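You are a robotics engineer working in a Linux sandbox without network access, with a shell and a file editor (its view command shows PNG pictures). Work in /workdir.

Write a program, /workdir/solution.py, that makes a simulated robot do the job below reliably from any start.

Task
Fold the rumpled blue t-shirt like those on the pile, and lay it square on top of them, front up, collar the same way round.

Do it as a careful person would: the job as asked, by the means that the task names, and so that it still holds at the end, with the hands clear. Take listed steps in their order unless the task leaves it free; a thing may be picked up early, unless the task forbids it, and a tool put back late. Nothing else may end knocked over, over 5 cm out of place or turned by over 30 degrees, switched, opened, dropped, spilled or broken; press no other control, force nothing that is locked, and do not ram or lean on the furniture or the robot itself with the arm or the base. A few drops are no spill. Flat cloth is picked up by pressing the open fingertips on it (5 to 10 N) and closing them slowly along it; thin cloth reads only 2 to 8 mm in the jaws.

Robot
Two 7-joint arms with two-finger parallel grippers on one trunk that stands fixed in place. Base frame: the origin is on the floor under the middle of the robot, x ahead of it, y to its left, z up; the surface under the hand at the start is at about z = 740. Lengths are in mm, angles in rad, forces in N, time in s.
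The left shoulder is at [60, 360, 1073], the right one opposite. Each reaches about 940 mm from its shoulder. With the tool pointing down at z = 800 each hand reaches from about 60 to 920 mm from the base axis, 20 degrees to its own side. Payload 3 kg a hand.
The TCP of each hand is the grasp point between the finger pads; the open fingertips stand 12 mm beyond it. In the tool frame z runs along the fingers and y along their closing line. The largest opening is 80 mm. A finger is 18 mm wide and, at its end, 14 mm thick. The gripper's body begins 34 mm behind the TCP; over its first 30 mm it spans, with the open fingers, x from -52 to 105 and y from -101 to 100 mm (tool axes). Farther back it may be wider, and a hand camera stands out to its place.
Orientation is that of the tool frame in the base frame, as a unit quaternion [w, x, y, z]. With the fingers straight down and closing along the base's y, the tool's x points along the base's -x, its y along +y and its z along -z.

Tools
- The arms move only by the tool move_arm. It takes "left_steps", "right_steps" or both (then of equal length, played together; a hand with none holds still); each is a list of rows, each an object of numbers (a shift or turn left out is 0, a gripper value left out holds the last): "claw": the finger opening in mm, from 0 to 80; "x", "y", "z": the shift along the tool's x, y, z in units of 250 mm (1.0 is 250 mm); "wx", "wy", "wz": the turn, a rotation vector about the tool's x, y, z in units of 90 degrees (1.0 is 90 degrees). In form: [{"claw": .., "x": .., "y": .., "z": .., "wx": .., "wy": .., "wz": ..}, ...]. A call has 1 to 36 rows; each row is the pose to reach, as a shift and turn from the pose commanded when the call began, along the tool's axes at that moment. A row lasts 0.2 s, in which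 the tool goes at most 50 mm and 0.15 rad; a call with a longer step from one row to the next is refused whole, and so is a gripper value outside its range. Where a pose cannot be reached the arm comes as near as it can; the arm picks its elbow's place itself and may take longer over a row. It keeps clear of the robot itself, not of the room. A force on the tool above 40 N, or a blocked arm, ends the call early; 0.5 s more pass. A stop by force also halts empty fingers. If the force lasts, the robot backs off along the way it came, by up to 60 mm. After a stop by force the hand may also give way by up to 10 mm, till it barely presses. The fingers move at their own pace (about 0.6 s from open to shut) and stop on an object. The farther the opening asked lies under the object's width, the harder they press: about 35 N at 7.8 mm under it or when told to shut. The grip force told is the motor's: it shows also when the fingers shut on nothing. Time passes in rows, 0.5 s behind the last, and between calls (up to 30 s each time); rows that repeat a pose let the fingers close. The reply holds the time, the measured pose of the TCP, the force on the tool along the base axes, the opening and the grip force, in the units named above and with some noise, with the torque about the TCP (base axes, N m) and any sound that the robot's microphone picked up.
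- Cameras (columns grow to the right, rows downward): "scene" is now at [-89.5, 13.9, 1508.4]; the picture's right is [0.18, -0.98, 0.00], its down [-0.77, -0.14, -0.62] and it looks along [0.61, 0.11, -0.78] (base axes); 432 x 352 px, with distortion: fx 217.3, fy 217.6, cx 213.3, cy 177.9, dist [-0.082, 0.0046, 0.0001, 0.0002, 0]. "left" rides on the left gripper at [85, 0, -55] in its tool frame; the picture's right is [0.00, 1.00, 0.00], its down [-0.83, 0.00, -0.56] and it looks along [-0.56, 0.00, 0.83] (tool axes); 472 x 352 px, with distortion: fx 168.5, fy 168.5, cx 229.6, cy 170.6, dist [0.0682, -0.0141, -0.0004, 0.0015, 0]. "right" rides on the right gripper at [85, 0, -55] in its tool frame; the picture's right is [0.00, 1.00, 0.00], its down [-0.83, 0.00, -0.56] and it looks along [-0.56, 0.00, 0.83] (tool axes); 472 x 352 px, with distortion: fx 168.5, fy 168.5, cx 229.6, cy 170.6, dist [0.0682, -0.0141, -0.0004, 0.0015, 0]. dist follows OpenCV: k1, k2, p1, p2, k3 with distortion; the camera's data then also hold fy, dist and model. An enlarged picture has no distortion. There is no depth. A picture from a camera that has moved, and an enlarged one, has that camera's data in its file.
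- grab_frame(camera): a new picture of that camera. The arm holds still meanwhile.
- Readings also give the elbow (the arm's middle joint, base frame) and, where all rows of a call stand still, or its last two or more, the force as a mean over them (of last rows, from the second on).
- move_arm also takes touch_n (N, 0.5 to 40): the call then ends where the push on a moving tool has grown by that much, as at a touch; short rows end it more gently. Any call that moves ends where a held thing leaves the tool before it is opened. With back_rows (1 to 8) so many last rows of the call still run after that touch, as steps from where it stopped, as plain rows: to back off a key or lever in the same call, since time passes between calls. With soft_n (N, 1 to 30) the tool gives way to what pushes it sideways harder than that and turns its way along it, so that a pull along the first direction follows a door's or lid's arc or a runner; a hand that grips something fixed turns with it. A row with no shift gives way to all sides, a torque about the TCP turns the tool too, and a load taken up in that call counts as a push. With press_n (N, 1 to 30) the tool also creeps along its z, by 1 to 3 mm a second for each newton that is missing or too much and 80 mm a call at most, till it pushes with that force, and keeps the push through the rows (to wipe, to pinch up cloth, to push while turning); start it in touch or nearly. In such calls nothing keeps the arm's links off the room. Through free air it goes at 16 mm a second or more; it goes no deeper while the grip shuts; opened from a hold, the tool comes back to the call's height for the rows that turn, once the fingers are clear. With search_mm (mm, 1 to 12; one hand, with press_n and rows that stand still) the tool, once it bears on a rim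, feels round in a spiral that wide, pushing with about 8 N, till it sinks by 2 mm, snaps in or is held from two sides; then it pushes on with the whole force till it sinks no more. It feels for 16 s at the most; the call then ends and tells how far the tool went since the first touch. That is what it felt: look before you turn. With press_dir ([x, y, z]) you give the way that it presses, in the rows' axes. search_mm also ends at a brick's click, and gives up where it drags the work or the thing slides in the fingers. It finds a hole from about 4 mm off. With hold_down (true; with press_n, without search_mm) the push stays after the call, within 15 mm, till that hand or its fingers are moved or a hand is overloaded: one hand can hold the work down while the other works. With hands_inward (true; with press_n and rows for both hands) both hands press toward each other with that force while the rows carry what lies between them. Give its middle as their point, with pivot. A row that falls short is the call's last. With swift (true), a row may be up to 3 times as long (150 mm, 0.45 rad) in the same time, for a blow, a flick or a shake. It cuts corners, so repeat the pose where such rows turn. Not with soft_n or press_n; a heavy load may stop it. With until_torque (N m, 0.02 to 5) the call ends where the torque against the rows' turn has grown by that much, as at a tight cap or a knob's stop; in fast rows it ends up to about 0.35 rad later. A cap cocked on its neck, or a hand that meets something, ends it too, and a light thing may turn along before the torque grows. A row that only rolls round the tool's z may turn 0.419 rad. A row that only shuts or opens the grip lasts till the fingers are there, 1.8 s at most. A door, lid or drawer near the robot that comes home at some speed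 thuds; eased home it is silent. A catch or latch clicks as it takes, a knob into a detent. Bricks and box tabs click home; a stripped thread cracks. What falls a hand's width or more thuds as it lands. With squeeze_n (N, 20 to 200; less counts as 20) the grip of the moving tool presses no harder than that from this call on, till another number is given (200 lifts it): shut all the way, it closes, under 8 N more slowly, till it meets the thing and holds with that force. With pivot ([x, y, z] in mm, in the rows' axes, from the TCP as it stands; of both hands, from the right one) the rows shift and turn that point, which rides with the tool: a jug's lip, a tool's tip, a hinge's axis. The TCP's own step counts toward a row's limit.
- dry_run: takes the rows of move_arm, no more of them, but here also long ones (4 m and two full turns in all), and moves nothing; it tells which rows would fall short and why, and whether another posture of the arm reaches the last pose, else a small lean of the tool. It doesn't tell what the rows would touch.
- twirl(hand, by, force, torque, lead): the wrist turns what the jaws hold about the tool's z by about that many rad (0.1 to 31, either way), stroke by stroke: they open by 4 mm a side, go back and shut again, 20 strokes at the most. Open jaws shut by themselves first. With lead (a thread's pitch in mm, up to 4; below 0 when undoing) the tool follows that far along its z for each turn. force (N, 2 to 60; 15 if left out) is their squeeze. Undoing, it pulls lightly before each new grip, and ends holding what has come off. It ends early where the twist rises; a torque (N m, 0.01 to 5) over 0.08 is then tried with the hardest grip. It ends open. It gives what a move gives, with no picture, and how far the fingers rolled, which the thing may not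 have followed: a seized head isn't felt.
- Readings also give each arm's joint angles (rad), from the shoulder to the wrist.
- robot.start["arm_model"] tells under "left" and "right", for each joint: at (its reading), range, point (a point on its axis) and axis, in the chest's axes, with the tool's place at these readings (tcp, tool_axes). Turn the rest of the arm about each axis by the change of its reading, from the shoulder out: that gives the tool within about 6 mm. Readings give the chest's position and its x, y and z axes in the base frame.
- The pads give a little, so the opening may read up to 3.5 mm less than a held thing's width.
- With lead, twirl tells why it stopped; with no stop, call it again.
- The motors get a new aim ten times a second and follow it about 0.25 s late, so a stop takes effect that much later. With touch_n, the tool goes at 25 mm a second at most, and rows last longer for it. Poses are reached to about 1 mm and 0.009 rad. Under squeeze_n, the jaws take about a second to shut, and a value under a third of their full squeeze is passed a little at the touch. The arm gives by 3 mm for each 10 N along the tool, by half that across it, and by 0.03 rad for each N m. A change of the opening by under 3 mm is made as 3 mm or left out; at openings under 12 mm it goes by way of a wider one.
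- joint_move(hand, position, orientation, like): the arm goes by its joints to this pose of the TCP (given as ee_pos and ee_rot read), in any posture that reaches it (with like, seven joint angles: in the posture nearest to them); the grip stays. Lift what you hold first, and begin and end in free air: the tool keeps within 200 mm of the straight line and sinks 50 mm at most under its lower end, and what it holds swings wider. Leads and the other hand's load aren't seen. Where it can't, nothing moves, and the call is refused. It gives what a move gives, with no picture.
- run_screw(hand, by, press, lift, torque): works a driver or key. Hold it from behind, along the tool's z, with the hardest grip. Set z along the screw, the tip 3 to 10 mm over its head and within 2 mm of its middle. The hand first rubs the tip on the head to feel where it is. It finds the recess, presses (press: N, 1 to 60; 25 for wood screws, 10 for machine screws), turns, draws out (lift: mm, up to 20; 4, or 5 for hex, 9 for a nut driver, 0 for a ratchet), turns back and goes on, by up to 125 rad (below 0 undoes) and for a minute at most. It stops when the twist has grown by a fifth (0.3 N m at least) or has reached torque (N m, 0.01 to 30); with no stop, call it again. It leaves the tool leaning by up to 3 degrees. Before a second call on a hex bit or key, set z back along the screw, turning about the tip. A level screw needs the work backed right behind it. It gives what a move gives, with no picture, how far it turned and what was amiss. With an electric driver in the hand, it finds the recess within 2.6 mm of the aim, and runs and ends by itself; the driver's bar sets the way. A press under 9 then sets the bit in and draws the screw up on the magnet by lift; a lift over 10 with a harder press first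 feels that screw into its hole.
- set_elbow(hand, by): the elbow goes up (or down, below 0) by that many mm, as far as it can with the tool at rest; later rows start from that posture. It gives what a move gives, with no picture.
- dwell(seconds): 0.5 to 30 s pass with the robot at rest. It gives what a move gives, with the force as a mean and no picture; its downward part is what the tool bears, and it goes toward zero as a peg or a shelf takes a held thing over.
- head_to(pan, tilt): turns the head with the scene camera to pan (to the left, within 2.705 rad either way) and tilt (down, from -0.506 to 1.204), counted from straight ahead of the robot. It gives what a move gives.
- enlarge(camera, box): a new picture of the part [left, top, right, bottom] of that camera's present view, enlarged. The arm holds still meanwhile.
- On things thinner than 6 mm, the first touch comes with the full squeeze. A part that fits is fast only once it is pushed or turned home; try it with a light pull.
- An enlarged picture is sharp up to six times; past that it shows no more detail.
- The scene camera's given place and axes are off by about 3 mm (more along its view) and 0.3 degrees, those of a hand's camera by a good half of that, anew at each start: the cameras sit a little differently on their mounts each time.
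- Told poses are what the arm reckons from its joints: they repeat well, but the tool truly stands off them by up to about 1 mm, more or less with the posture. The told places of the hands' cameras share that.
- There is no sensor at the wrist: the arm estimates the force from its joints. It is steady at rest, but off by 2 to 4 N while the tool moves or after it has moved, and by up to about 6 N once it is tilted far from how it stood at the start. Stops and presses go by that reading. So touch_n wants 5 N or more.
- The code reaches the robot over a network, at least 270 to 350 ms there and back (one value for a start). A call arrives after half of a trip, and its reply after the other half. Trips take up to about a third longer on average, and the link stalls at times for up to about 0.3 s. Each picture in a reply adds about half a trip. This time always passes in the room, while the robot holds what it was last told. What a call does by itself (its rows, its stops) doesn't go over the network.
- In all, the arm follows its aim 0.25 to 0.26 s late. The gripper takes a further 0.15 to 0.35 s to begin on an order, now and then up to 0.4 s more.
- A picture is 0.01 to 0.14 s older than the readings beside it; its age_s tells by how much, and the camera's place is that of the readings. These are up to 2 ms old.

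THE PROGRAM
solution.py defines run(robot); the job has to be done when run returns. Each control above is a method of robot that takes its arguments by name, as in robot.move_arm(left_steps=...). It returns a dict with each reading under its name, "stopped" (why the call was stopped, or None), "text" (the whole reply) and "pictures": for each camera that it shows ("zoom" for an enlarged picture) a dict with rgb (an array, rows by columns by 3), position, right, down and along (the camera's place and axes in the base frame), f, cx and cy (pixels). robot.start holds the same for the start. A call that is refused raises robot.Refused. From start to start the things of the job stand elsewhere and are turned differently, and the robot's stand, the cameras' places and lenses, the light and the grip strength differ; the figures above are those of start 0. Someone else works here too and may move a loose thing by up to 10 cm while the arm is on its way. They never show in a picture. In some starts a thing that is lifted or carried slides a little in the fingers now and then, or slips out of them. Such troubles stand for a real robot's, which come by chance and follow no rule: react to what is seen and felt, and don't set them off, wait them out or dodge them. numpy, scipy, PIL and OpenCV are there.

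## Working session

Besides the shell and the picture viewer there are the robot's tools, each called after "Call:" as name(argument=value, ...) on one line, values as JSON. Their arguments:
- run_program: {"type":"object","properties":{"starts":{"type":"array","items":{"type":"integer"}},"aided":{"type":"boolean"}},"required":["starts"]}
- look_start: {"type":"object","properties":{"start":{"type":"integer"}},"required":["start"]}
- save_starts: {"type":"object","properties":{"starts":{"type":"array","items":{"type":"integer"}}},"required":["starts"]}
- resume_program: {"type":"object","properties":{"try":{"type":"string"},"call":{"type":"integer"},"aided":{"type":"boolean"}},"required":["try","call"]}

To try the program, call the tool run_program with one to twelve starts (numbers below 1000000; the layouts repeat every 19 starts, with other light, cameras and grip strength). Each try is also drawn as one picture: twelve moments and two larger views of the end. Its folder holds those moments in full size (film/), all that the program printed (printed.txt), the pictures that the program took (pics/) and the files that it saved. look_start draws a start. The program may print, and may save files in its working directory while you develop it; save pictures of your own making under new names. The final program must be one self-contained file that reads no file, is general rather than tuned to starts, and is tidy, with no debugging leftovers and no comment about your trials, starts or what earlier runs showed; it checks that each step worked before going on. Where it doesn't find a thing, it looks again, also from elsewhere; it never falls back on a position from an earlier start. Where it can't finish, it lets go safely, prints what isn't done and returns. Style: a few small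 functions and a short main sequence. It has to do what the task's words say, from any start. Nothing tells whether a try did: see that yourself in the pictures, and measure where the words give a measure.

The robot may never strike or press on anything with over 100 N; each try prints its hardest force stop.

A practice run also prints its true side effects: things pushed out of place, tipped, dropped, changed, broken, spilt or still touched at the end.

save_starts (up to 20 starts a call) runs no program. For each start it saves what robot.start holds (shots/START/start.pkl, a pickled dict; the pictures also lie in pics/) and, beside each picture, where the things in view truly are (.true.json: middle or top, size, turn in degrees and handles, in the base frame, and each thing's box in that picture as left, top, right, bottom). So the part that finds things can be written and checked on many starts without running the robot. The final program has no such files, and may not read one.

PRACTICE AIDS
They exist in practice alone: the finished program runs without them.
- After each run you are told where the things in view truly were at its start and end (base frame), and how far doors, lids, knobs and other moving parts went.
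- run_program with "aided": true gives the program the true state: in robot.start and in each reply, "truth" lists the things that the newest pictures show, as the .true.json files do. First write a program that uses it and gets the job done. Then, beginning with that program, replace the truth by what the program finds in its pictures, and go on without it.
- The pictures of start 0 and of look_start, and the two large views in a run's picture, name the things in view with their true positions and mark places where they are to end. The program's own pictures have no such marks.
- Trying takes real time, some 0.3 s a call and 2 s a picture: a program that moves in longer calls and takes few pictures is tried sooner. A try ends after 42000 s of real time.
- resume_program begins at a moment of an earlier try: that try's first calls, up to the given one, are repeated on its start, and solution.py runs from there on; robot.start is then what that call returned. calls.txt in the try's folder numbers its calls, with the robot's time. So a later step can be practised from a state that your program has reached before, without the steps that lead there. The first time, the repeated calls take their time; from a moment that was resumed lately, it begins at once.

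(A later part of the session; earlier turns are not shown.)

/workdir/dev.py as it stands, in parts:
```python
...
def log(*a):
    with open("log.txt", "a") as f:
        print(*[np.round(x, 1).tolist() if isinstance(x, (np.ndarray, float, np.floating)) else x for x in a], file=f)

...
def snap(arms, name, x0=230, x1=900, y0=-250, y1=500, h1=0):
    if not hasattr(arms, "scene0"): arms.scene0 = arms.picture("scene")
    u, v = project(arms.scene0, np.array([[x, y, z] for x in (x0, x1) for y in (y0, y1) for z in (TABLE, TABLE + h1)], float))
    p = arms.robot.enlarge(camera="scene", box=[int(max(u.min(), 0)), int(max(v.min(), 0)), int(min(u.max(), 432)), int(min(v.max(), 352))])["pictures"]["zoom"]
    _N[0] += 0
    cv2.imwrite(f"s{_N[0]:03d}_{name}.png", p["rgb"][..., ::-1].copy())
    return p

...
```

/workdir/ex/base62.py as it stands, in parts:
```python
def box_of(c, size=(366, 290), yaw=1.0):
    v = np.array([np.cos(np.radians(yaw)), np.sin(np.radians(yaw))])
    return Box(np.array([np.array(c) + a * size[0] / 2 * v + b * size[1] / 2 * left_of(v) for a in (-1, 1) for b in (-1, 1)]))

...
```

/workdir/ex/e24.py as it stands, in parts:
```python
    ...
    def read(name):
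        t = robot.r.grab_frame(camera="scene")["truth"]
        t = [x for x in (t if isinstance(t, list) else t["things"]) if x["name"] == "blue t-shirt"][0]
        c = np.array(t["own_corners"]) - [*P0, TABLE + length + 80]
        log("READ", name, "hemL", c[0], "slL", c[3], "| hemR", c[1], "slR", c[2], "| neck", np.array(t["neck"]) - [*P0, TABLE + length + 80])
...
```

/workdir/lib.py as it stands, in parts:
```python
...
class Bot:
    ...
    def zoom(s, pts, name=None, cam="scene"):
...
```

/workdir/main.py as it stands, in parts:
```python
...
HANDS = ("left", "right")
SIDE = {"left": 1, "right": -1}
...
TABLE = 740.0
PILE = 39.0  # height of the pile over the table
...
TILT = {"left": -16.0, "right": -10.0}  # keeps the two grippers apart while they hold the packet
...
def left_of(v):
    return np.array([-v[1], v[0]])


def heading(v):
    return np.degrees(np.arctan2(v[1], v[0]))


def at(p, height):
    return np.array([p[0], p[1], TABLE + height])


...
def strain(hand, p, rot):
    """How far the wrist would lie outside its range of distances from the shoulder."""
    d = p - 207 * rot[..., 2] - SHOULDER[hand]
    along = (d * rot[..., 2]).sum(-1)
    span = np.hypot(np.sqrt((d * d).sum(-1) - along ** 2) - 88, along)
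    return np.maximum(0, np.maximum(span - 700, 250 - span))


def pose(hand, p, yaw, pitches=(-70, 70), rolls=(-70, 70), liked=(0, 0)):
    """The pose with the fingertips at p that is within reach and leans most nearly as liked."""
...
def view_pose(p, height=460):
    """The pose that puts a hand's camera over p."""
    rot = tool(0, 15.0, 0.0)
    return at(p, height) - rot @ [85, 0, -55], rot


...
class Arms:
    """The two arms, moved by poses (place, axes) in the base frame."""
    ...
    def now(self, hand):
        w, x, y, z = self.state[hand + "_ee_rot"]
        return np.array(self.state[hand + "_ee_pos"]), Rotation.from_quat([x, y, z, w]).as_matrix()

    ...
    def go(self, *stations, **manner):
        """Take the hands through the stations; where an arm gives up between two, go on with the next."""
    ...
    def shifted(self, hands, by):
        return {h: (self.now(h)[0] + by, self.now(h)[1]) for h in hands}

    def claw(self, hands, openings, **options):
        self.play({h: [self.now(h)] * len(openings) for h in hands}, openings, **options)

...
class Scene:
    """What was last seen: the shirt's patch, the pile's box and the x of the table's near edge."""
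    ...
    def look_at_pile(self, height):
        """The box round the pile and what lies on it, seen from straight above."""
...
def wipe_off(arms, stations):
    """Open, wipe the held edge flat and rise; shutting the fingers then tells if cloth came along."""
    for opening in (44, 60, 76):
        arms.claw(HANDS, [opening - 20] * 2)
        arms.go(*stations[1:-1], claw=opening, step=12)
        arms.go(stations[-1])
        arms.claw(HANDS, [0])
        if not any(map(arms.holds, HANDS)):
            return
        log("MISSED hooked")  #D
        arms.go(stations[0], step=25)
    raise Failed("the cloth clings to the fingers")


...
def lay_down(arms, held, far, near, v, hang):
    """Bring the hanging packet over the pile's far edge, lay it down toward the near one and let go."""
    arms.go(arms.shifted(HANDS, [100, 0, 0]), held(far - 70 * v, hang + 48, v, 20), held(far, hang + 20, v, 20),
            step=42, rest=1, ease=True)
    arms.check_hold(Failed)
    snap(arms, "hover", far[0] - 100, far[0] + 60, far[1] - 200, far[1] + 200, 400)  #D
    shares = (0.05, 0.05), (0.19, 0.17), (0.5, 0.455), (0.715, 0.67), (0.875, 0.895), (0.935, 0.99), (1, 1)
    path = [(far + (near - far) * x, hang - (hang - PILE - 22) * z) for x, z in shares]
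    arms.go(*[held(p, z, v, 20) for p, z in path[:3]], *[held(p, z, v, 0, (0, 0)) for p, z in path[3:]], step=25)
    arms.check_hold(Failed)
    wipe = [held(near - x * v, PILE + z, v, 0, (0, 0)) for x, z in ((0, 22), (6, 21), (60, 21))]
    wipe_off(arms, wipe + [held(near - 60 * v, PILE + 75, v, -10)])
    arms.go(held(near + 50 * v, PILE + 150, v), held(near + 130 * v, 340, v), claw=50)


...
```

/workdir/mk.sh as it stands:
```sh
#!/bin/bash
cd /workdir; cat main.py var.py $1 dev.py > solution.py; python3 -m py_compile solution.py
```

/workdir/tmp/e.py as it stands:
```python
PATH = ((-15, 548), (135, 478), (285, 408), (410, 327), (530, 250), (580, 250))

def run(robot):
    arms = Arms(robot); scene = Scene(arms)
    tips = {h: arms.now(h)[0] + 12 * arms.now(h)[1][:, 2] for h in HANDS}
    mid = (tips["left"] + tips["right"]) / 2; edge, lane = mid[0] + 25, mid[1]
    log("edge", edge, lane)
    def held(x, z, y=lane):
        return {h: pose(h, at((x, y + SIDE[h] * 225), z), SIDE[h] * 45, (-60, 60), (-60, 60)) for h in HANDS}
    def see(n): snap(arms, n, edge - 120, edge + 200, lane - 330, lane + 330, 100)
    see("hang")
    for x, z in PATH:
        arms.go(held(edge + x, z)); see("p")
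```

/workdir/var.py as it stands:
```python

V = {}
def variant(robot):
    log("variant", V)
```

```bash
cd /workdir && sed -n 325,375p main.py; cat tmp/end47.py tmp/stages.py; ls runs | tail -30; cat runs/066_start219/calls.txt | sed -n 55,110p | cut -c1-220
```

```text
    def check_unmoved(self, places):
        """With the hands over their places, see that the shirt still lies there as surveyed."""
        known = np.zeros(GRID.shape[:2], bool)
        known[tuple(np.round((self.shirt - GRID[0, 0]) / CELL).astype(int).T)] = True
        inside, outside = ndimage.binary_erosion(known, iterations=8), ~ndimage.binary_dilation(known, iterations=10)
        for h, p in places.items():
            blue, wood = blue_and_wood(from_above(self.arms.picture(h), 8))
            near = (np.linalg.norm(GRID - p, axis=-1) < 90) & ~self.pile.covers(GRID, 30)
            log("wrong", h, (near & inside & wood).sum() * 4, (near & outside & blue).sum() * 4)  #D
            require((near & (inside & wood | outside & blue)).sum() * CELL ** 2 < 900, "the shirt has moved", Missed)


# ---------------------------------------------------------------- handling cloth

def lift_off(arms):
    """Ease the fingertips straight up off the table."""
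    for _ in range(3):
        arms.play({h: [arms.shifted([h], [0, 0, z])[h] for z in (1, 3, 6, 12)] for h in HANDS})
        if not arms.state["stopped"]:
            return


def pinch(arms, scene, grips, opening, thick):
    """Press the open fingertips on the cloth and shut them; grips holds (place, yaw, pitches) by hand."""
    above = [{h: spot(h, p, z, yaw, pitches) for h, (p, yaw, pitches) in grips.items()} for z in (110, 50, thick + 3)]
    arms.go(above[0], claw=opening, rest=1)
    scene.check_unmoved({h: grip[0] for h, grip in grips.items()})
    arms.go(*above[1:], step=25)
    arms.claw(HANDS, [opening] * 9 + [0, 0], press_n=8.5)
    if arms.state["stopped"]:
        arms.claw(HANDS, [0] * 3)
    lift_off(arms)
    arms.check_hold(Missed)


def clamp(arms, scene, pins, v):
    """Take all layers of an edge: one finger pins the cloth, the other comes along the table against v."""
    def closing(height, opening, pitch):
        station = {}
        for h in HANDS:
            roll = min(np.degrees(np.arcsin(8 / (opening + 14))), 18)
            rot = tool(heading(v) - SIDE[h] * 90, pitch[h], -SIDE[h] * roll)
            station[h] = at(pins[h], height) + SIDE[h] * opening / 2 * rot[:, 1] - 12 * rot[:, 2], rot
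        return station

    pitch = {h: min(np.arange(TILT[h], -19, -2), key=lambda a: strain(h, *closing(8, 8, dict.fromkeys(HANDS, a))[h]))
             for h in HANDS}
    arms.go(closing(120, 62, pitch), claw=62, rest=1)
    scene.check_unmoved(pins)
    arms.go(closing(55, 62, pitch), closing(13, 62, pitch), step=25)
    openings = [62] * 5 + [56, 50, 44, 37, 31, 25, 19, 12, 6, 0, 0, 0]
import sys, glob, json, numpy as np, cv2
import importlib.util
spec=importlib.util.spec_from_file_location('sol','/workdir/ex/final_047.py'); S=importlib.util.module_from_spec(spec); spec.loader.exec_module(S)
from PIL import Image
run=sys.argv[1]; out=sys.argv[2]
starts=[int(a) for a in sys.argv[3:]]
PC={5:(474,-434),7:(474,-434),16:(474,-434),18:(474,-434),8:(474,-384),10:(574,-384),12:(474,-484),1:(474,-334),14:(474,-334),0:(524,-384),9:(474,-384),6:(474,-384),13:(524,-484),2:(574,-384),3:(474,-484),11:(474,-484),17:(474,-484),4:(474,-434),15:(524,-434)}
def load(p):
    j=json.load(open(p[:-4]+'.json'))
    d={k:(np.array(v) if isinstance(v,list) else v) for k,v in j.items()}
    d['rgb']=np.array(Image.open(p).convert('RGB'))
    return d
K=1.1
def rect(pic,c,h):
    a=np.arange(250,-250,-1/K); b=np.arange(200,-200,-1/K)
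    A,B=np.meshgrid(a,b,indexing='ij')
    P=np.dstack([c[0]+A,c[1]+B,np.full(A.shape,740.+h)])
    u,v=S.project(pic,P)
    return cv2.remap(pic['rgb'],u.astype(np.float32),v.astype(np.float32),cv2.INTER_CUBIC)
tiles=[]
for s in starts:
    ps=sorted(glob.glob(f'/workdir/runs/{run}_start{s}/pics/*_right.png'))
    pic=load(ps[-1]); c=np.array(PC[s%19],float)
    im=rect(pic,c,45).copy()
    th=np.radians(1); v=np.array([np.cos(th),np.sin(th)]); u=S.left_of(v)
    for m,col in ((0,(255,255,0)),(15,(255,0,0))):
        pts=[i*(186+m)*v+j*(143+m)*u for i,j in ((1,1),(1,-1),(-1,-1),(-1,1))]
        pts=np.array([[(200-p[1])*K,(250-p[0])*K] for p in pts]).round().astype(np.int32)
        for i in range(4):
            p,q=pts[i],pts[(i+1)%4]
            for t in np.linspace(0,1,40):
                cv2.circle(im,tuple(int(x) for x in p+(q-p)*t),1,col,-1)
    cv2.putText(im,str(s),(5,22),0,0.8,(255,255,255),2)
    tiles.append(im)
n=4
while len(tiles)%n: tiles.append(np.zeros_like(tiles[0]))
Image.fromarray(np.vstack([np.hstack(tiles[i:i+n]) for i in range(0,len(tiles),n)])).save(out)
import sys, glob, json, numpy as np, cv2
sys.argv_=sys.argv; src=open('/workdir/tmp/end47.py').read().split('tiles=[]')[0]; exec(src.replace('final_047','final_063'))
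K=0.8; rows=[]
for s in starts:
    d=f'/workdir/runs/{run}_start{s}/pics/'
    R=sorted(glob.glob(d+'*_right.png')); L=sorted(glob.glob(d+'*_left.png'))
    c=np.array(PC[s%19],float)
    # last survey = last pair with both cameras high
    hi=[p for p in L if json.load(open(p[:-4]+'.json'))['position'][2]>1150 and not p.endswith('000_left.png')][-1]
    hr=[p for p in R if p>hi][0]
    pl,pr=load(hi),load(hr); cy=(pl['position'][1]+pr['position'][1])/2
    views=[S.from_above(p,10) for p in (pl,pr)]
    mask=np.where(S.GRID[...,1]>cy,*[S.blue_and_wood(v)[0] for v in views])&(abs(S.GRID[...,1]-cy)<240)
    sh=S.patch_at(mask,np.array([pl['position'][0],cy])); ends,v=S.far_edge(sh); col=S.collar(sh,v); mid=(ends['left']+ends['right'])/2
    print(s,'skew',round((col-mid)@S.left_of(v),1),'len',round((mid-col)@v),'w',round(np.linalg.norm(ends['left']-ends['right'])),'v',round(S.heading(v),1))
    m=(mid+col)/2; a,b=rect(pl,m,10),rect(pr,m,10); a[:,a.shape[1]//2:]=b[:,a.shape[1]//2:]
    t=[a]
    for p in R[-2:]:
        im=rect(load(p),c,45).copy(); cv2.rectangle(im,(int(57*K),int(64*K)),(int(343*K),int(436*K)),(255,255,0),1); t.append(im)
    cv2.putText(t[0],str(s),(5,22),0,0.8,(255,255,255),2); rows.append(np.hstack(t))
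while len(rows)%2: rows.append(0*rows[0])
Image.fromarray(np.vstack([np.hstack(rows[i:i+2]) for i in range(0,len(rows),2)])).save(out)
063_start203
063_start204
063_start205
063_start206
063_start207
063_start208
063_start209
063_start210
063_start211
064_start211
065_start0
065_start1
065_start123
065_start127
065_start200
065_start206
065_start210
065_start211
066_start212
066_start213
066_start214
066_start215
066_start216
066_start217
066_start218
066_start219
066_start220
066_start221
066_start222
066_start223
55 110.6 s grab_frame
56 111.2 s grab_frame
57 114.0 s move_arm
58 114.5 s grab_frame
59 118.6 s move_arm
60 119.0 s grab_frame
61 119.6 s grab_frame
62 121.8 s move_arm
63 126.2 s move_arm
64 127.8 s move_arm
65 132.8 s move_arm
66 136.1 s move_arm
67 141.8 s move_arm
68 147.2 s move_arm
69 148.8 s move_arm
70 150.9 s move_arm
71 152.1 s move_arm
72 154.1 s move_arm
73 155.8 s move_arm
74 157.7 s move_arm
75 159.7 s move_arm
76 161.2 s move_arm
77 163.1 s move_arm
78 165.4 s move_arm
79 169.6 s move_arm
80 170.9 s move_arm
81 171.3 s grab_frame
82 174.2 s move_arm
83 177.3 s move_arm
84 179.0 s move_arm
85 182.1 s move_arm
86 184.2 s move_arm
87 187.2 s move_arm
88 189.5 s move_arm
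89 191.8 s move_arm
90 194.1 s move_arm
91 196.5 s move_arm
92 198.6 s move_arm
93 200.7 s move_arm
94 202.7 s move_arm
95 204.8 s move_arm
96 207.6 s move_arm
97 209.8 s move_arm
98 211.9 s move_arm
99 214.0 s move_arm
100 216.1 s move_arm
101 219.4 s move_arm
102 225.9 s move_arm
103 228.6 s move_arm
104 235.2 s move_arm
105 238.8 s move_arm
106 239.1 s grab_frame
107 242.2 s move_arm
108 243.3 s move_arm
```

```bash
cd /workdir && python3 tmp/stages.py 066 tmp/out.png 216 219 222 220
```

```text
216 skew 3.0 len 376 w 272 v -0.1
219 skew 4.0 len 375 w 266 v 1.0
222 skew 10.8 len 378 w 264 v 0.5
220 skew 3.8 len 375 w 280 v -0.2
```

View /workdir/tmp/out.png

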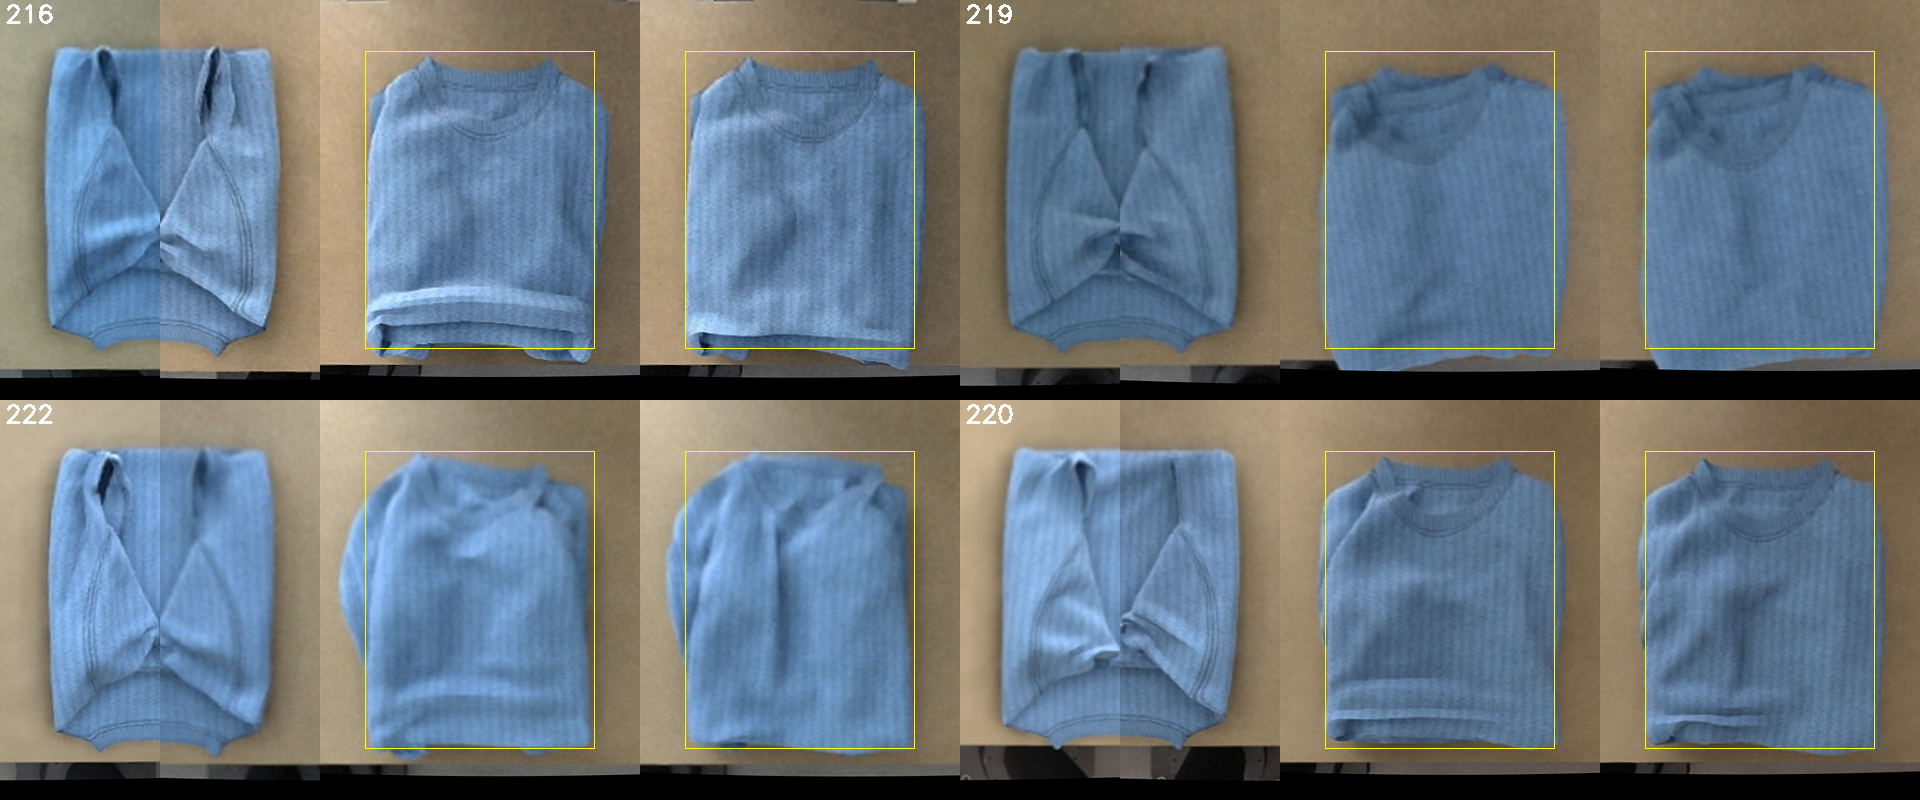

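```bash
cd /workdir && cat > ex/e60.py <<'EOF'

def run(robot):
    arms = Arms(robot); scene = Scene(arms)
    arms.state = robot.dwell(seconds=0.5)
    pile = scene.pile = box_of((570, -384)); v = pile.v
    tips = {h: arms.now(h)[0] + 12 * arms.now(h)[1][:, 2] for h in HANDS}
    half = np.linalg.norm(tips["left"] - tips["right"]) / 2
    held = partial(packet_held, half); near = (tips["left"] + tips["right"])[:2] / 2
    log("near", near, half)
    Z = lambda n: zoom(arms, n, (60, 60, 400, 320))
    low = lambda x, z=21: held(near - x * v, PILE + z, v, 0, (0, 0))
    Z("down")
    arms.claw(HANDS, [24] * 2); Z("open")
    arms.go(low(6), low(30), claw=44, step=12); Z("half")
    arms.go(low(60), claw=44, step=12); Z("wiped")
    arms.go(held(near - 60 * v, PILE + 75, v, -10)); Z("risen")
    snap(arms, "risen", 300, 800, -560, -200, 120)
    arms.claw(HANDS, [0]); Z("shut")
EOF
cat ex/base62.py ex/e60.py > tmp/e.py; ./mk.sh tmp/e.py; cat runs/066_start219/printed.txt; ls runs/066_start219
```

```text
Not done: make it smooth and square. Stopped because the shirt stands 33 mm over the pile's edge.
calls.txt
film
film.png
pics
printed.txt
solution.py
```

Call:
resume_program(try="066_start219", call=68, aided=true)

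```text
start 219: the program ran to its end; ended at 164 s after 20 calls; force stops 0; side effects: ln tee is still touched; picture: runs/067_start219/film.png
truly, at the start (base frame, mm): blue t-shirt middle [682.0, 78.0, 751.0], its own corners (two of the hem, then the upper outer ends) [[424.0, 295.0, 742.0], [452.0, -146.0, 741.0], [834.0, -173.0, 762.0], [814.0, 317.0, 741.0]], the middle of its top edge [841.0, 72.0, 742.0], 56% lying open; folded blue t-shirt middle [574.0, -384.0, 769.0], turned -89.0 degrees; folded blue t-shirt middle [591.0, -379.0, 749.0], turned -91.0 degrees
truly, at the end (base frame, mm): blue t-shirt middle [547.0, -392.0, 797.0], its own corners (two of the hem, then the upper outer ends) [[618.0, -348.0, 781.0], [624.0, -466.0, 794.0], [623.0, -444.0, 780.0], [539.0, -362.0, 785.0]], the middle of its top edge [745.0, -386.0, 781.0], 29% lying open; folded blue t-shirt middle [574.0, -384.0, 769.0], turned -89.0 degrees; folded blue t-shirt middle [591.0, -379.0, 749.0], turned -91.0 degrees
```

```bash
cd /workdir && cat sh.py; cat runs/067_start219/log.txt | cut -c1-230; ls runs/067_start219; python3 sh.py 067 'z0' 2 1.0
```

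```text
import sys,glob,cv2,numpy as np,os,re
# sh.py run regex cols scale [crop r0 r1 c0 c1]
runs=sorted(glob.glob(f'/workdir/runs/{sys.argv[1]}*'),key=lambda r:[int(x) for x in re.findall(r'\d+',os.path.basename(r))])
cols=int(sys.argv[3]); sc=float(sys.argv[4]); ims=[]
for run in runs:
  for f in sorted(glob.glob(run+'/*.png'))+sorted(glob.glob(run+'/pics/*.png')):
    if not re.search(sys.argv[2],f[len(run)+1:]): continue
    im=cv2.imread(f)
    if os.path.basename(f).startswith('v'):
        x0,x1,y0,y1=map(int,sys.argv[5:9]) if len(sys.argv)>5 else (200,900,-350,550)
        im=im[(1150-x1)//2:(1150-x0)//2,(800-y1)//2:(800-y0)//2]
    im=cv2.resize(im,None,fx=sc,fy=sc,interpolation=cv2.INTER_CUBIC if sc>1 else cv2.INTER_AREA)
    cv2.putText(im,os.path.basename(run)[4:].replace('start','')+' '+os.path.basename(f)[:-4],(4,14),0,0.45,(0,255,255),1); ims.append(im)
H=max(i.shape[0] for i in ims); W=max(i.shape[1] for i in ims)
ims=[cv2.copyMakeBorder(i,0,H-i.shape[0],0,W-i.shape[1],0) for i in ims]
while len(ims)%cols: ims.append(np.zeros_like(ims[0]))
cv2.imwrite('/workdir/tmp/sheet.png',np.vstack([np.hstack(ims[i:i+cols]) for i in range(0,len(ims),cols)]))
#1 dwell t=148.5/946 l[440,-289,812] F1.3 o6.8 q[0.7,0.9,0.4,1.5,-0.3,0.5,-0.4] r[444,-492,814] F0.9 o6.8 q[-0.3,0.2,-0.1,2.6,0.5,0.4,-2.3]
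near [441.7, -391.2] 98.5
   truth {centre: [556, -394, 795], corners: [[441, -524, 800], [730, -523, 767], [761, -318, 786], [435, -258, 801]], top_z: 829, own_corners: [[620, -349, 780], [625, -468, 795], [623, -444, 780], [545, -363, 784]], lies_open: 0
#4 move_arm t=151.3/983 l[439,-288,813] F-0.5 o23.7 q[0.7,0.9,0.4,1.5,-0.3,0.5,-0.4] r[443,-492,813] F-0.5 o23.7 q[-0.3,0.2,-0.1,2.6,0.4,0.4,-2.3]
   truth {centre: [557, -394, 795], corners: [[433, -265, 799], [437, -514, 799], [730, -523, 767], [740, -296, 786]], top_z: 828, own_corners: [[620, -349, 780], [625, -468, 795], [623, -444, 780], [545, -364, 783]], lies_open: 0
   truth {centre: [557, -394, 795], corners: [[433, -265, 799], [437, -514, 799], [730, -523, 767], [740, -296, 786]], top_z: 828, own_corners: [[620, -349, 780], [625, -468, 795], [623, -444, 780], [545, -364, 783]], lies_open: 0
#7 move_arm t=154.0/1015 l[410,-290,811] F-1.4 o43.6 q[0.7,0.9,0.4,1.6,-0.3,0.5,-0.4] r[413,-492,812] F-1.8 o43.6 q[-0.3,0.1,-0.1,2.7,0.5,0.4,-2.4]
   truth {centre: [555, -394, 794], corners: [[411, -272, 801], [418, -511, 810], [730, -523, 767], [740, -296, 786]], top_z: 821, own_corners: [[620, -349, 780], [625, -468, 795], [623, -444, 780], [545, -364, 782]], lies_open: 0
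#10 move_arm t=156.7/1044 l[380,-291,812] F0.7 o43.6 q[0.8,0.8,0.4,1.7,-0.3,0.5,-0.3] r[383,-493,812] F-3.3 o43.6 q[-0.3,0.1,-0.1,2.8,0.5,0.4,-2.5]
   truth {centre: [554, -394, 794], corners: [[402, -266, 796], [398, -512, 797], [730, -523, 767], [740, -296, 786]], top_z: 820, own_corners: [[620, -349, 780], [625, -468, 795], [623, -444, 780], [545, -364, 783]], lies_open: 0
#13 move_arm t=159.0/1067 l[380,-291,865] F-2.2 o43.6 q[0.6,0.8,0.6,1.6,-0.2,0.7,-0.5] r[386,-493,865] F-3.5 o43.6 q[-0.3,-0.0,-0.1,2.7,0.1,0.7,-2.1]
   truth {centre: [554, -394, 796], corners: [[400, -512, 803], [730, -523, 767], [762, -319, 785], [405, -267, 839]], top_z: 856, own_corners: [[620, -349, 780], [625, -468, 795], [623, -444, 780], [544, -364, 782]], lies_open: 0
   truth {centre: [554, -394, 796], corners: [[400, -512, 803], [730, -523, 767], [762, -319, 785], [405, -267, 838]], top_z: 856, own_corners: [[620, -349, 780], [625, -468, 795], [623, -444, 780], [544, -364, 782]], lies_open: 0
#18 move_arm t=163.2/1109 l[381,-290,866] F-1.6 o1.5 q[0.6,0.8,0.6,1.6,-0.2,0.7,-0.5] r[386,-492,866] F-3.2 o0.0 q[-0.3,-0.0,-0.1,2.7,0.1,0.7,-2.1]
   truth {centre: [547, -392, 797], corners: [[381, -273, 860], [398, -516, 799], [722, -529, 769], [753, -312, 787]], top_z: 860, own_corners: [[618, -348, 781], [624, -466, 794], [623, -444, 780], [539, -362, 785]], lies_open: 0
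calls.txt
film
film.png
log.txt
pics
printed.txt
s017_risen.png
solution.py
z003_down.png
z006_open.png
z009_half.png
z012_wiped.png
z015_risen.png
z020_shut.png
```

View /workdir/tmp/sheet.png

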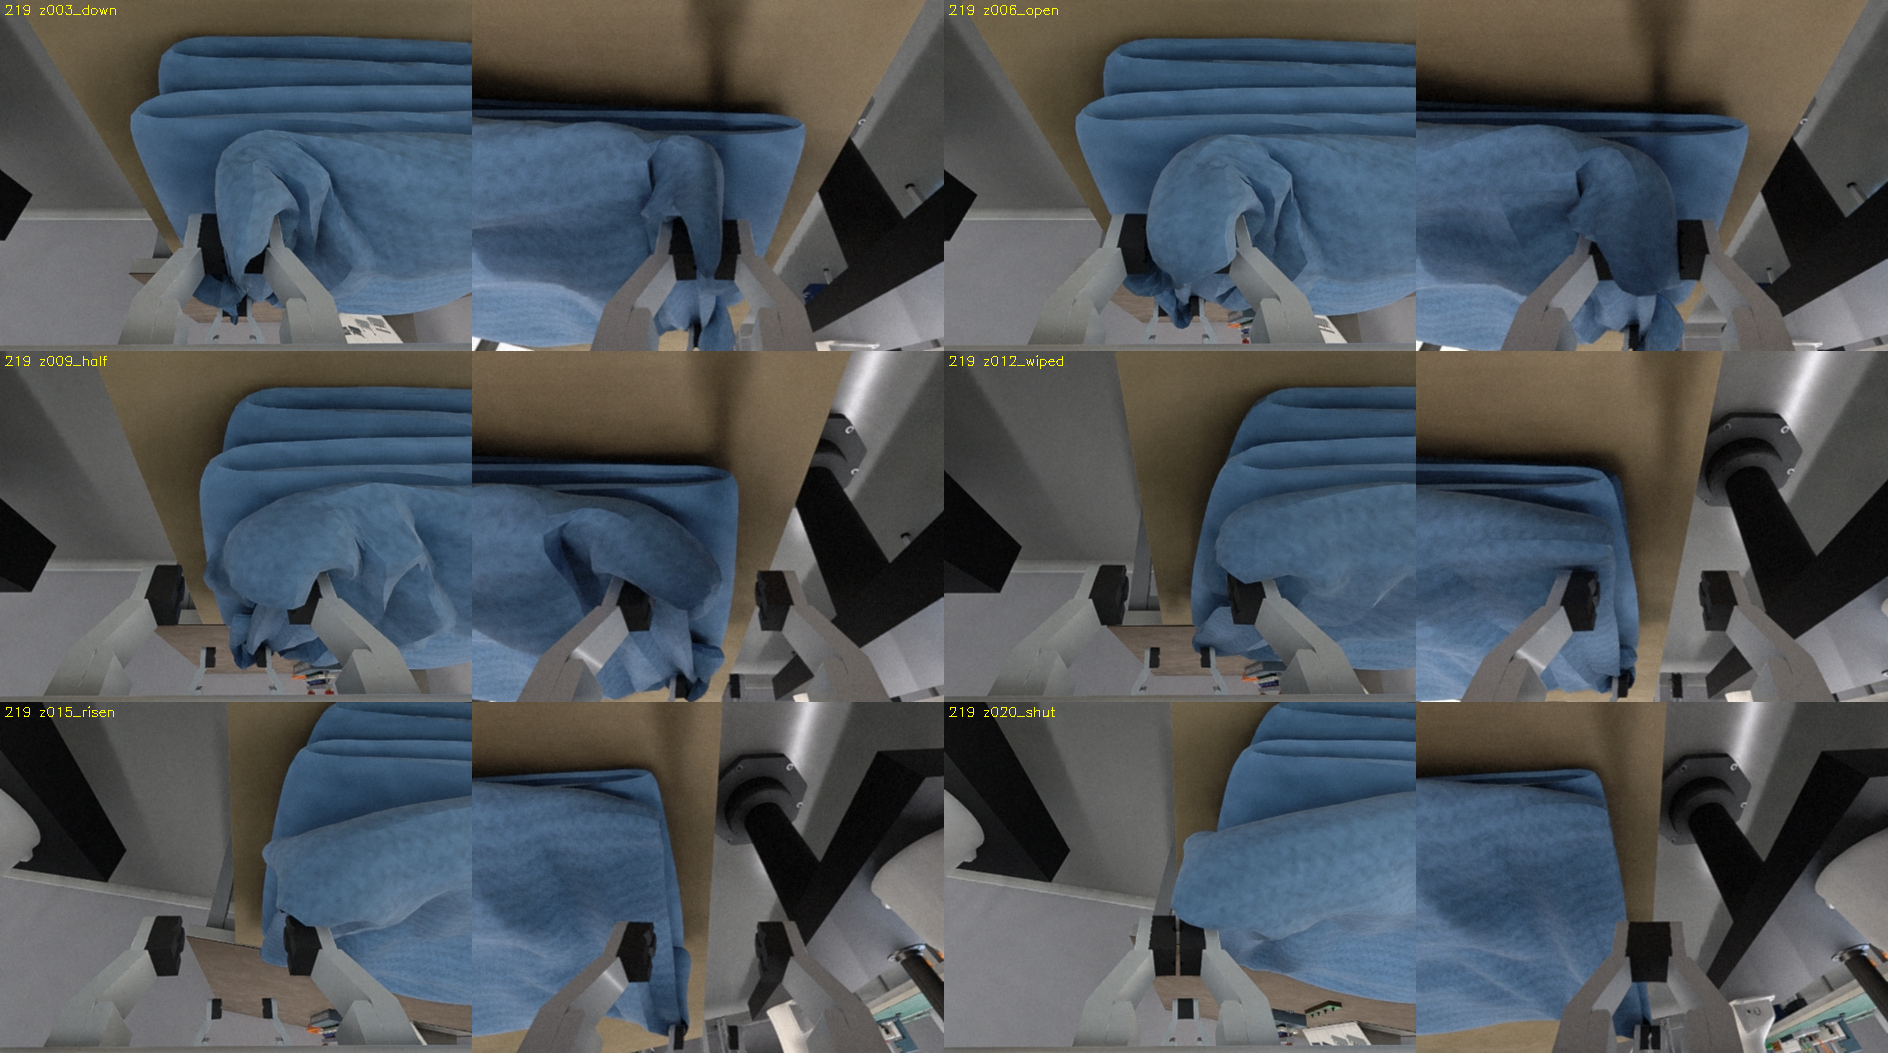

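```bash
cd /workdir && grep -l "MISSED hooked" runs/*/log.txt | tr '\n' ' '; echo; ls runs/0[5-6]*/log.txt | wc -l; for r in runs/063* runs/066*; do echo -n "$r $(wc -l < $r/calls.txt); "; done; cat > ex/e61.py <<'EOF'

def run(robot):
    arms = Arms(robot); scene = Scene(arms)
    arms.state = robot.dwell(seconds=0.5)
    pile = scene.pile = box_of((570, -384)); v = pile.v
    tips = {h: arms.now(h)[0] + 12 * arms.now(h)[1][:, 2] for h in HANDS}
    half = np.linalg.norm(tips["left"] - tips["right"]) / 2
    held = partial(packet_held, half); near = (tips["left"] + tips["right"])[:2] / 2
    Z = lambda n: zoom(arms, n, (130, 120, 330, 290))
    low = lambda x, z=21: held(near - x * v, PILE + z, v, 0, (0, 0))
    arms.claw(HANDS, [24] * 2)
    arms.go(low(6), low(60), claw=44, step=12); Z("wiped")
    arms.go(low(48, 32), step=12); Z("back")
    arms.go(low(36, 50), step=12); Z("back2")
    arms.go(held(near - 30 * v, PILE + 75, v, -10)); Z("risen")
    arms.go(held(near - 30 * v, PILE + 100, v, -10)); Z("risen2")
EOF
cat ex/base62.py ex/e61.py > tmp/e.py; ./mk.sh tmp/e.py
```

```text
runs/050_start13/log.txt 
56
runs/063_start200 100; runs/063_start201 102; runs/063_start202 101; runs/063_start203 105; runs/063_start204 101; runs/063_start205 101; runs/063_start206 107; runs/063_start207 101; runs/063_start208 102; runs/063_start209 101; runs/063_start210 101; runs/063_start211 102; runs/066_start212 102; runs/066_start213 101; runs/066_start214 102; runs/066_start215 101; runs/066_start216 101; runs/066_start217 101; runs/066_start218 101; runs/066_start219 108; runs/066_start220 107; runs/066_start221 101; runs/066_start222 105; runs/066_start223 101; 
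```

Call:
resume_program(try="066_start219", call=68, aided=true)

```text
start 219: the program ran to its end; ended at 163 s after 17 calls; force stops 0; side effects: none; picture: runs/068_start219/film.png
truly, at the start (base frame, mm): blue t-shirt middle [682.0, 78.0, 751.0], its own corners (two of the hem, then the upper outer ends) [[424.0, 295.0, 742.0], [452.0, -146.0, 741.0], [834.0, -173.0, 762.0], [814.0, 317.0, 741.0]], the middle of its top edge [841.0, 72.0, 742.0], 56% lying open; folded blue t-shirt middle [574.0, -384.0, 769.0], turned -89.0 degrees; folded blue t-shirt middle [591.0, -379.0, 749.0], turned -91.0 degrees
truly, at the end (base frame, mm): blue t-shirt middle [554.0, -394.0, 794.0], its own corners (two of the hem, then the upper outer ends) [[620.0, -349.0, 780.0], [625.0, -468.0, 795.0], [623.0, -444.0, 780.0], [545.0, -364.0, 782.0]], the middle of its top edge [751.0, -394.0, 781.0], 28% lying open; folded blue t-shirt middle [574.0, -384.0, 769.0], turned -89.0 degrees; folded blue t-shirt middle [591.0, -379.0, 749.0], turned -91.0 degrees
```

```bash
cd /workdir && python3 sh.py 068 'z0' 2 1.0
```

```text
(no output)
```

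View /workdir/tmp/sheet.png

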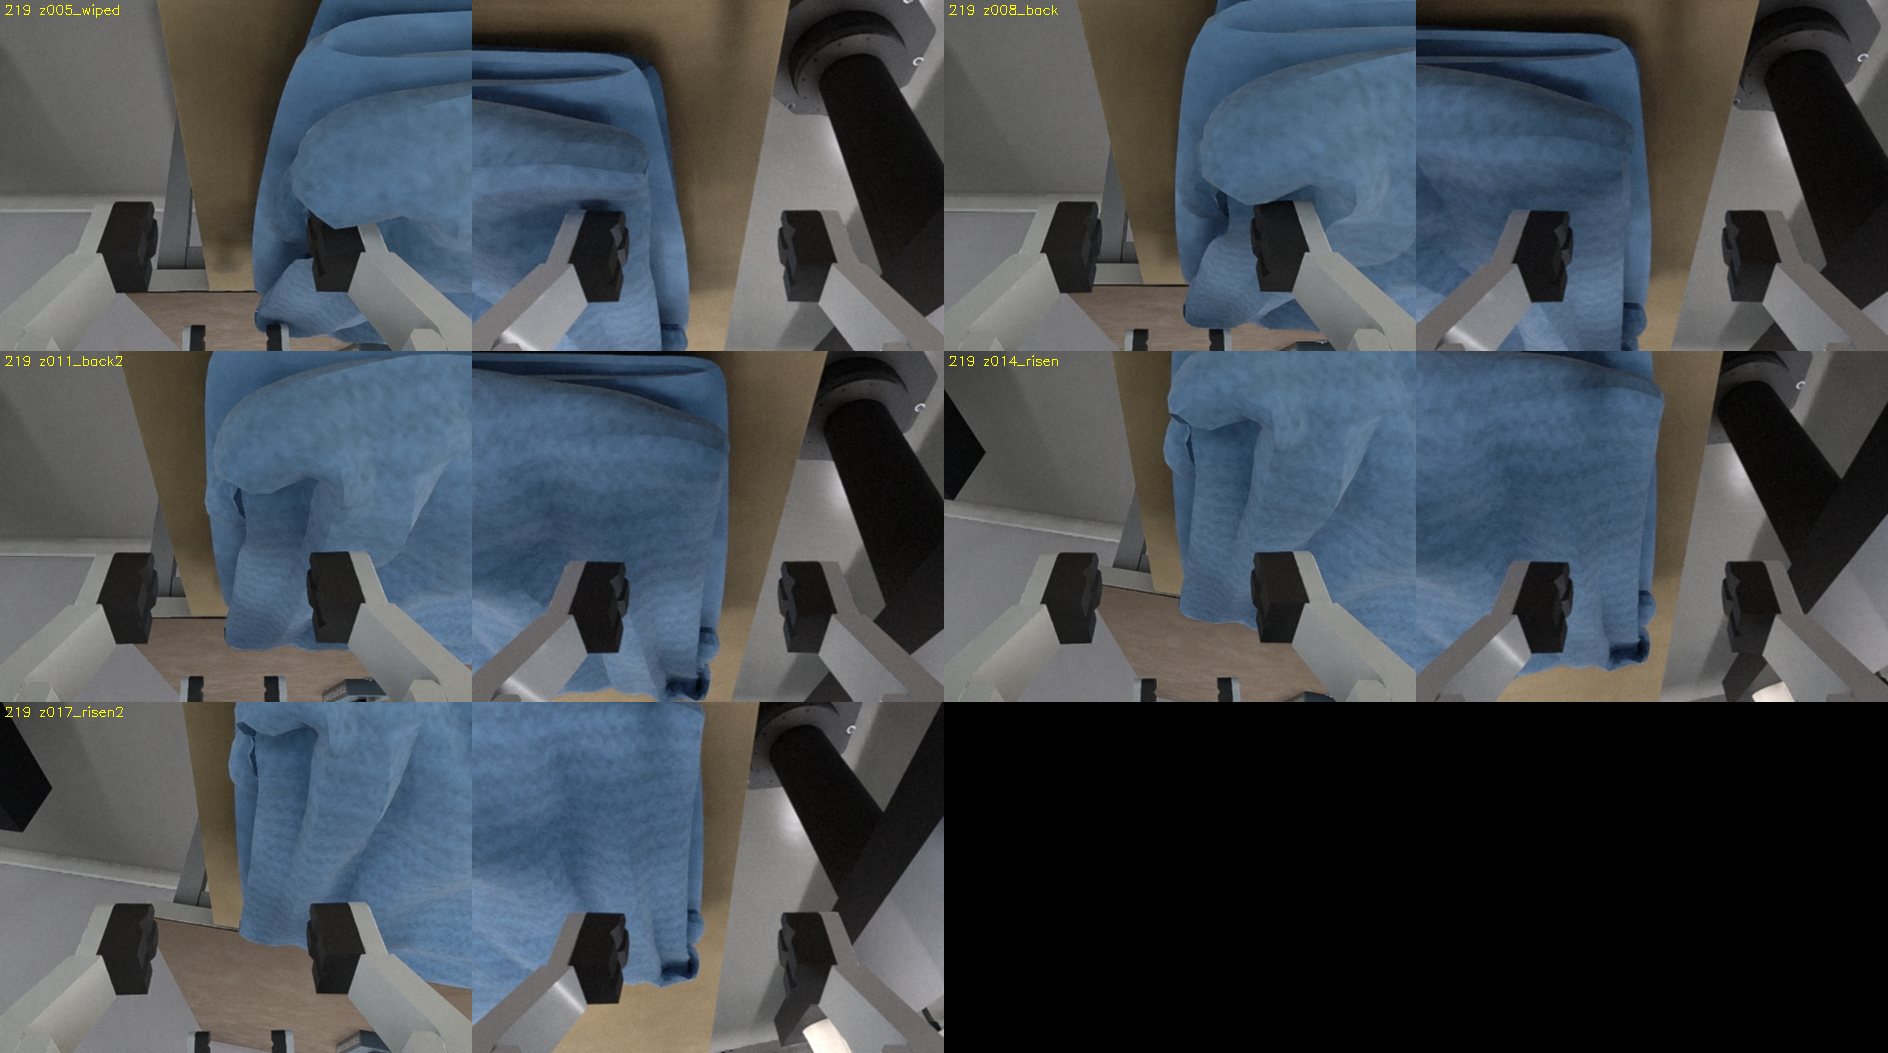

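```bash
cd /workdir && python3 - <<'EOF'
s=open('main.py').read()
s=s.replace('''for x, z in ((0, 22), (6, 21), (60, 21))]
    wipe_off(arms, wipe + [held(near - 60 * v, PILE + 75, v, -10)])''','''for x, z in ((0, 22), (6, 21), (60, 21), (48, 32), (36, 50))]
    wipe_off(arms, wipe + [held(near - 30 * v, PILE + 75, v, -10)])''')
s=s.replace('"""Open, wipe the held edge flat and rise; shutting the fingers then tells if cloth came along."""','"""Open, wipe the held edge flat and back out of it; shutting the fingers then tells if cloth came along."""')
open('main.py','w').write(s)
EOF
sed -n 56,80p runs/066_start222/calls.txt | tr '\n' ';'; echo; sed -n 56,80p runs/063_start203/calls.txt | tr '\n' ';'; echo; grep -h "^length" runs/0[456]*/log.txt | sort | uniq | tail -50 | cut -c1-100 | awk '{print $2,$4,$6,$7}' | tr '\n' ';'; cat tmp/land.py
```

```text
56 111.7 s grab_frame;57 115.1 s move_arm;58 115.5 s grab_frame;59 119.6 s move_arm;60 120.0 s grab_frame;61 120.6 s grab_frame;62 122.8 s move_arm;63 127.8 s move_arm;64 129.6 s move_arm;65 134.7 s move_arm;66 137.9 s move_arm;67 145.2 s move_arm;68 150.5 s move_arm;69 153.0 s move_arm;70 155.1 s move_arm;71 156.5 s move_arm;72 158.7 s move_arm;73 161.8 s move_arm;74 165.8 s move_arm;75 167.8 s move_arm;76 168.2 s grab_frame;77 172.0 s move_arm;78 176.1 s move_arm;79 177.8 s move_arm;80 179.1 s move_arm;
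56 117.7 s grab_frame;57 121.0 s move_arm;58 121.4 s grab_frame;59 125.5 s move_arm;60 125.8 s grab_frame;61 126.5 s grab_frame;62 128.7 s move_arm;63 133.1 s move_arm;64 134.7 s move_arm;65 139.9 s move_arm;66 143.2 s move_arm;67 148.9 s move_arm;68 154.2 s move_arm;69 156.0 s move_arm;70 158.2 s move_arm;71 159.4 s move_arm;72 161.4 s move_arm;73 163.8 s move_arm;74 168.2 s move_arm;75 169.6 s move_arm;76 170.0 s grab_frame;77 173.8 s move_arm;78 177.8 s move_arm;79 180.3 s move_arm;80 181.7 s move_arm;
325.2 13.1 [169.9, 5.1];325.9 5.3 [164.2, 30.0];326.1 6.2 [186.0, 1.3];326.4 0 [169.0, 3.9];326.8 4.6 [186.0, 1.3];327.8 8.9 [174.0, -0.7];328.2 7.1 [160.9, 18.7];328.6 -2.4 [166.6, 26.8];328.9 8.9 [186.0, 1.4];329.1 0.1 [158.5, 21.9];329.4 6.6 [186.0, 1.4];329.6 -4.5 [186.0, 1.4];329.8 1.5 [170.0, 4.0];330.0 1.6 [174.0, 1.1];330.1 -0.5 [174.0, 2.0];330.2 1.9 [174.0, 2.2];330.3 25.9 [165.6, 12.2];330.4 2.9 [174.0, -0.6];330.9 6.9 [186.0, 1.3];331.0 11.8 [182.6, 4.5];331.3 5.9 [158.4, 22.0];331.8 10.2 [174.0, -0.7];332.0 3.1 [174.0, 2.1];332.1 -0.2 [174.0, 0.5];332.1 8.6 [174.0, 0.9];333.1 5.5 [170.0, 4.0];333.8 7.6 [174.0, 2.2];334.0 6.1 [159.2, 17.9];334.2 2.5 [174.0, -0.6];334.3 4.0 [159.6, 20.2];334.3 5.6 [182.6, 4.4];334.5 -1.5 [174.0, 1.0];334.6 -1.8 [174.0, 2.2];334.8 16.3 [163.2, 16.5];335.1 -0.4 [169.9, 5.1];335.2 -1.2 [161.5, 16.5];335.4 0.3 [170.0, 4.1];335.7 4.5 [174.0, 3.5];336.2 0.6 [174.0, 2.1];336.6 4.0 [174.0, 2.2];336.6 8.0 [159.5, 21.5];336.7 2.4 [174.0, 2.1];336.7 7.0 [186.0, 1.3];337.4 6.7 [174.0, -0.6];337.6 3.2 [174.0, 2.1];338.5 6.4 [174.0, -0.6];338.6 9.4 [170.0, 4.0];339.0 1.1 [170.0, 4.1];339.3 0.7 [174.0, 1.1];340.8 3.5 [174.0, 0.8];import sys,glob,re,numpy as np
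for run,near in (a.split(':') for a in sys.argv[1:]):
  for r in sorted(glob.glob(f'/workdir/runs/{run}*'),key=lambda r:int(r.split('start')[1])):
    L=open(r+'/log.txt').read().split('\n')
    try: i=[k for k,l in enumerate(L) if l.startswith('length')][-1]
    except IndexError: continue
    length=float(L[i].split()[1]); far=eval(L[i].split('far ')[1])
    c=eval(re.search(r'\[.*\]',[l for l in L if l.startswith('pile')][-1]).group(0))
    P=[l for l in L if l.startswith('package')][-1].split()
    N=[]
    for l in L[i:]:
        if 'truth' in l and 'neck' in l:
            n=eval(re.search(r'neck: (\[[^]]*\])',l).group(1))
            if not N or n!=N[-1]: N.append(n)
    hov=[n for n in N if n[2]>783][-1]; low=[n for n in N if n[2]<=783]
    o=re.findall(r' o([\d.]+)',[x for x in L[:i] if x.startswith('#')][-1])
    print(r.split('/')[-1],'len',round(length),'P',P[1],'o',o,'far',round(far[0]),'hover',round(hov[0]-c[0]),'z',hov[2]-779,'land',round(low[0][0]-c[0]),'end',round(low[-1][0]-c[0]),'slack',round(-float(near)+length-(low[0][0]-c[0])))
```

```bash
cd /workdir && cat > ex/base70.py <<'EOF'

def packet_held(half, p, height, v, lean=0, rolls=(-70, 70), slant=0):
    yaw, (cos, sin) = heading(v) + slant, (np.cos(np.radians(slant)), np.sin(np.radians(slant)))
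    u = cos * left_of(v) - sin * v
    return {h: pose(h, at(p + ((height - PILE) * sin + SIDE[h] * half * cos) * u, height - SIDE[h] * half * sin), yaw - SIDE[h] * 90,
                    (-70, TILT[h]), rolls, (TILT[h], SIDE[h] * lean)) for h in HANDS}

def from_trail(robot, centre, skew, slant=None, limit=16):
    arms = Arms(robot); scene = Scene(arms)
    arms.state = robot.dwell(seconds=0.5)
    pile = scene.pile = box_of(centre, (358, 284)); v = pile.v
    tips = {h: arms.now(h)[0] + 12 * arms.now(h)[1][:, 2] for h in HANDS}
    mid = (tips["left"] + tips["right"]) / 2
    half = np.linalg.norm(tips["left"] - tips["right"]) / 2; length = mid[2] - TABLE - 90; hang = PILE + length + 20
    held = partial(packet_held, half)
    far, near = pile.middle + 174 * pile.v + (skew - 2) * pile.u, pile.middle - 130 * pile.v
    st = [strain("left", *held(far, hang, v, slant=a)["left"]) for a in range(15)]
    if slant is None: slant = next(a for a in range(15) if st[a] < limit)
    log("length", length, "half", half, "slant", slant, np.array(st))
    arms.go(arms.shifted(HANDS, [100, 0, 0]), held(far - 70 * v, hang + 48, v, 20, slant=slant), held(far, hang + 20, v, 20, slant=slant),
            step=42, rest=1, ease=True)
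    snap(arms, "hover", far[0] - 100, far[0] + 60, far[1] - 200, far[1] + 200, 400)
    shares = (0.05, 0.05), (0.19, 0.17), (0.5, 0.455), (0.715, 0.67), (0.875, 0.895), (0.935, 0.99), (1, 1)
    path = [(far + (near - far) * x, hang - (hang - PILE - 22) * z, slant * (1 - x)) for x, z in shares]
    arms.go(*[held(p, z, v, 20, slant=a) for p, z, a in path[:3]], *[held(p, z, v, 0, (0, 0), a) for p, z, a in path[3:]], step=25)
    wipe = [held(near - x * v, PILE + z, v, 0, (0, 0)) for x, z in ((0, 22), (6, 21), (60, 21), (48, 32), (36, 50))]
    wipe_off(arms, wipe + [held(near - 30 * v, PILE + 75, v, -10)])
    arms.go(held(near + 50 * v, PILE + 150, v), held(near + 130 * v, 340, v), claw=50)
    arms.go({"left": view_pose(np.array([450, 250])), "right": view_pose(pile.middle)})
    scene.look_at_pile(45)
    snap(arms, "laid", pile.middle[0] - 220, pile.middle[0] + 220, pile.middle[1] - 180, pile.middle[1] + 180, 60)
    return arms, scene, pile
EOF
cat > ex/e70.py <<'EOF'

def run(robot):
    arms, scene, pile = from_trail(robot, (519, -484), -10.8)
EOF
cat ex/base62.py ex/base70.py ex/e70.py > tmp/e.py; ./mk.sh tmp/e.py
```

```text
(no output)
```

Call:
resume_program(try="066_start222", call=66, aided=true)

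```text
start 222: the program ran to its end; ended at 170 s after 14 calls; force stops 0; side effects: none; picture: runs/069_start222/film.png
truly, at the start (base frame, mm): blue t-shirt middle [622.0, -20.0, 751.0], its own corners (two of the hem, then the upper outer ends) [[361.0, 193.0, 742.0], [395.0, -247.0, 741.0], [778.0, -268.0, 763.0], [750.0, 222.0, 741.0]], the middle of its top edge [781.0, -23.0, 742.0], 56% lying open; folded blue t-shirt middle [524.0, -484.0, 769.0], turned -89.0 degrees; folded blue t-shirt middle [541.0, -479.0, 749.0], turned -91.0 degrees
truly, at the end (base frame, mm): blue t-shirt middle [507.0, -472.0, 795.0], its own corners (two of the hem, then the upper outer ends) [[533.0, -411.0, 780.0], [594.0, -507.0, 789.0], [551.0, -555.0, 780.0], [543.0, -373.0, 782.0]], the middle of its top edge [713.0, -486.0, 774.0], 29% lying open; folded blue t-shirt middle [524.0, -484.0, 769.0], turned -89.0 degrees; folded blue t-shirt middle [541.0, -479.0, 749.0], turned -91.0 degrees
```

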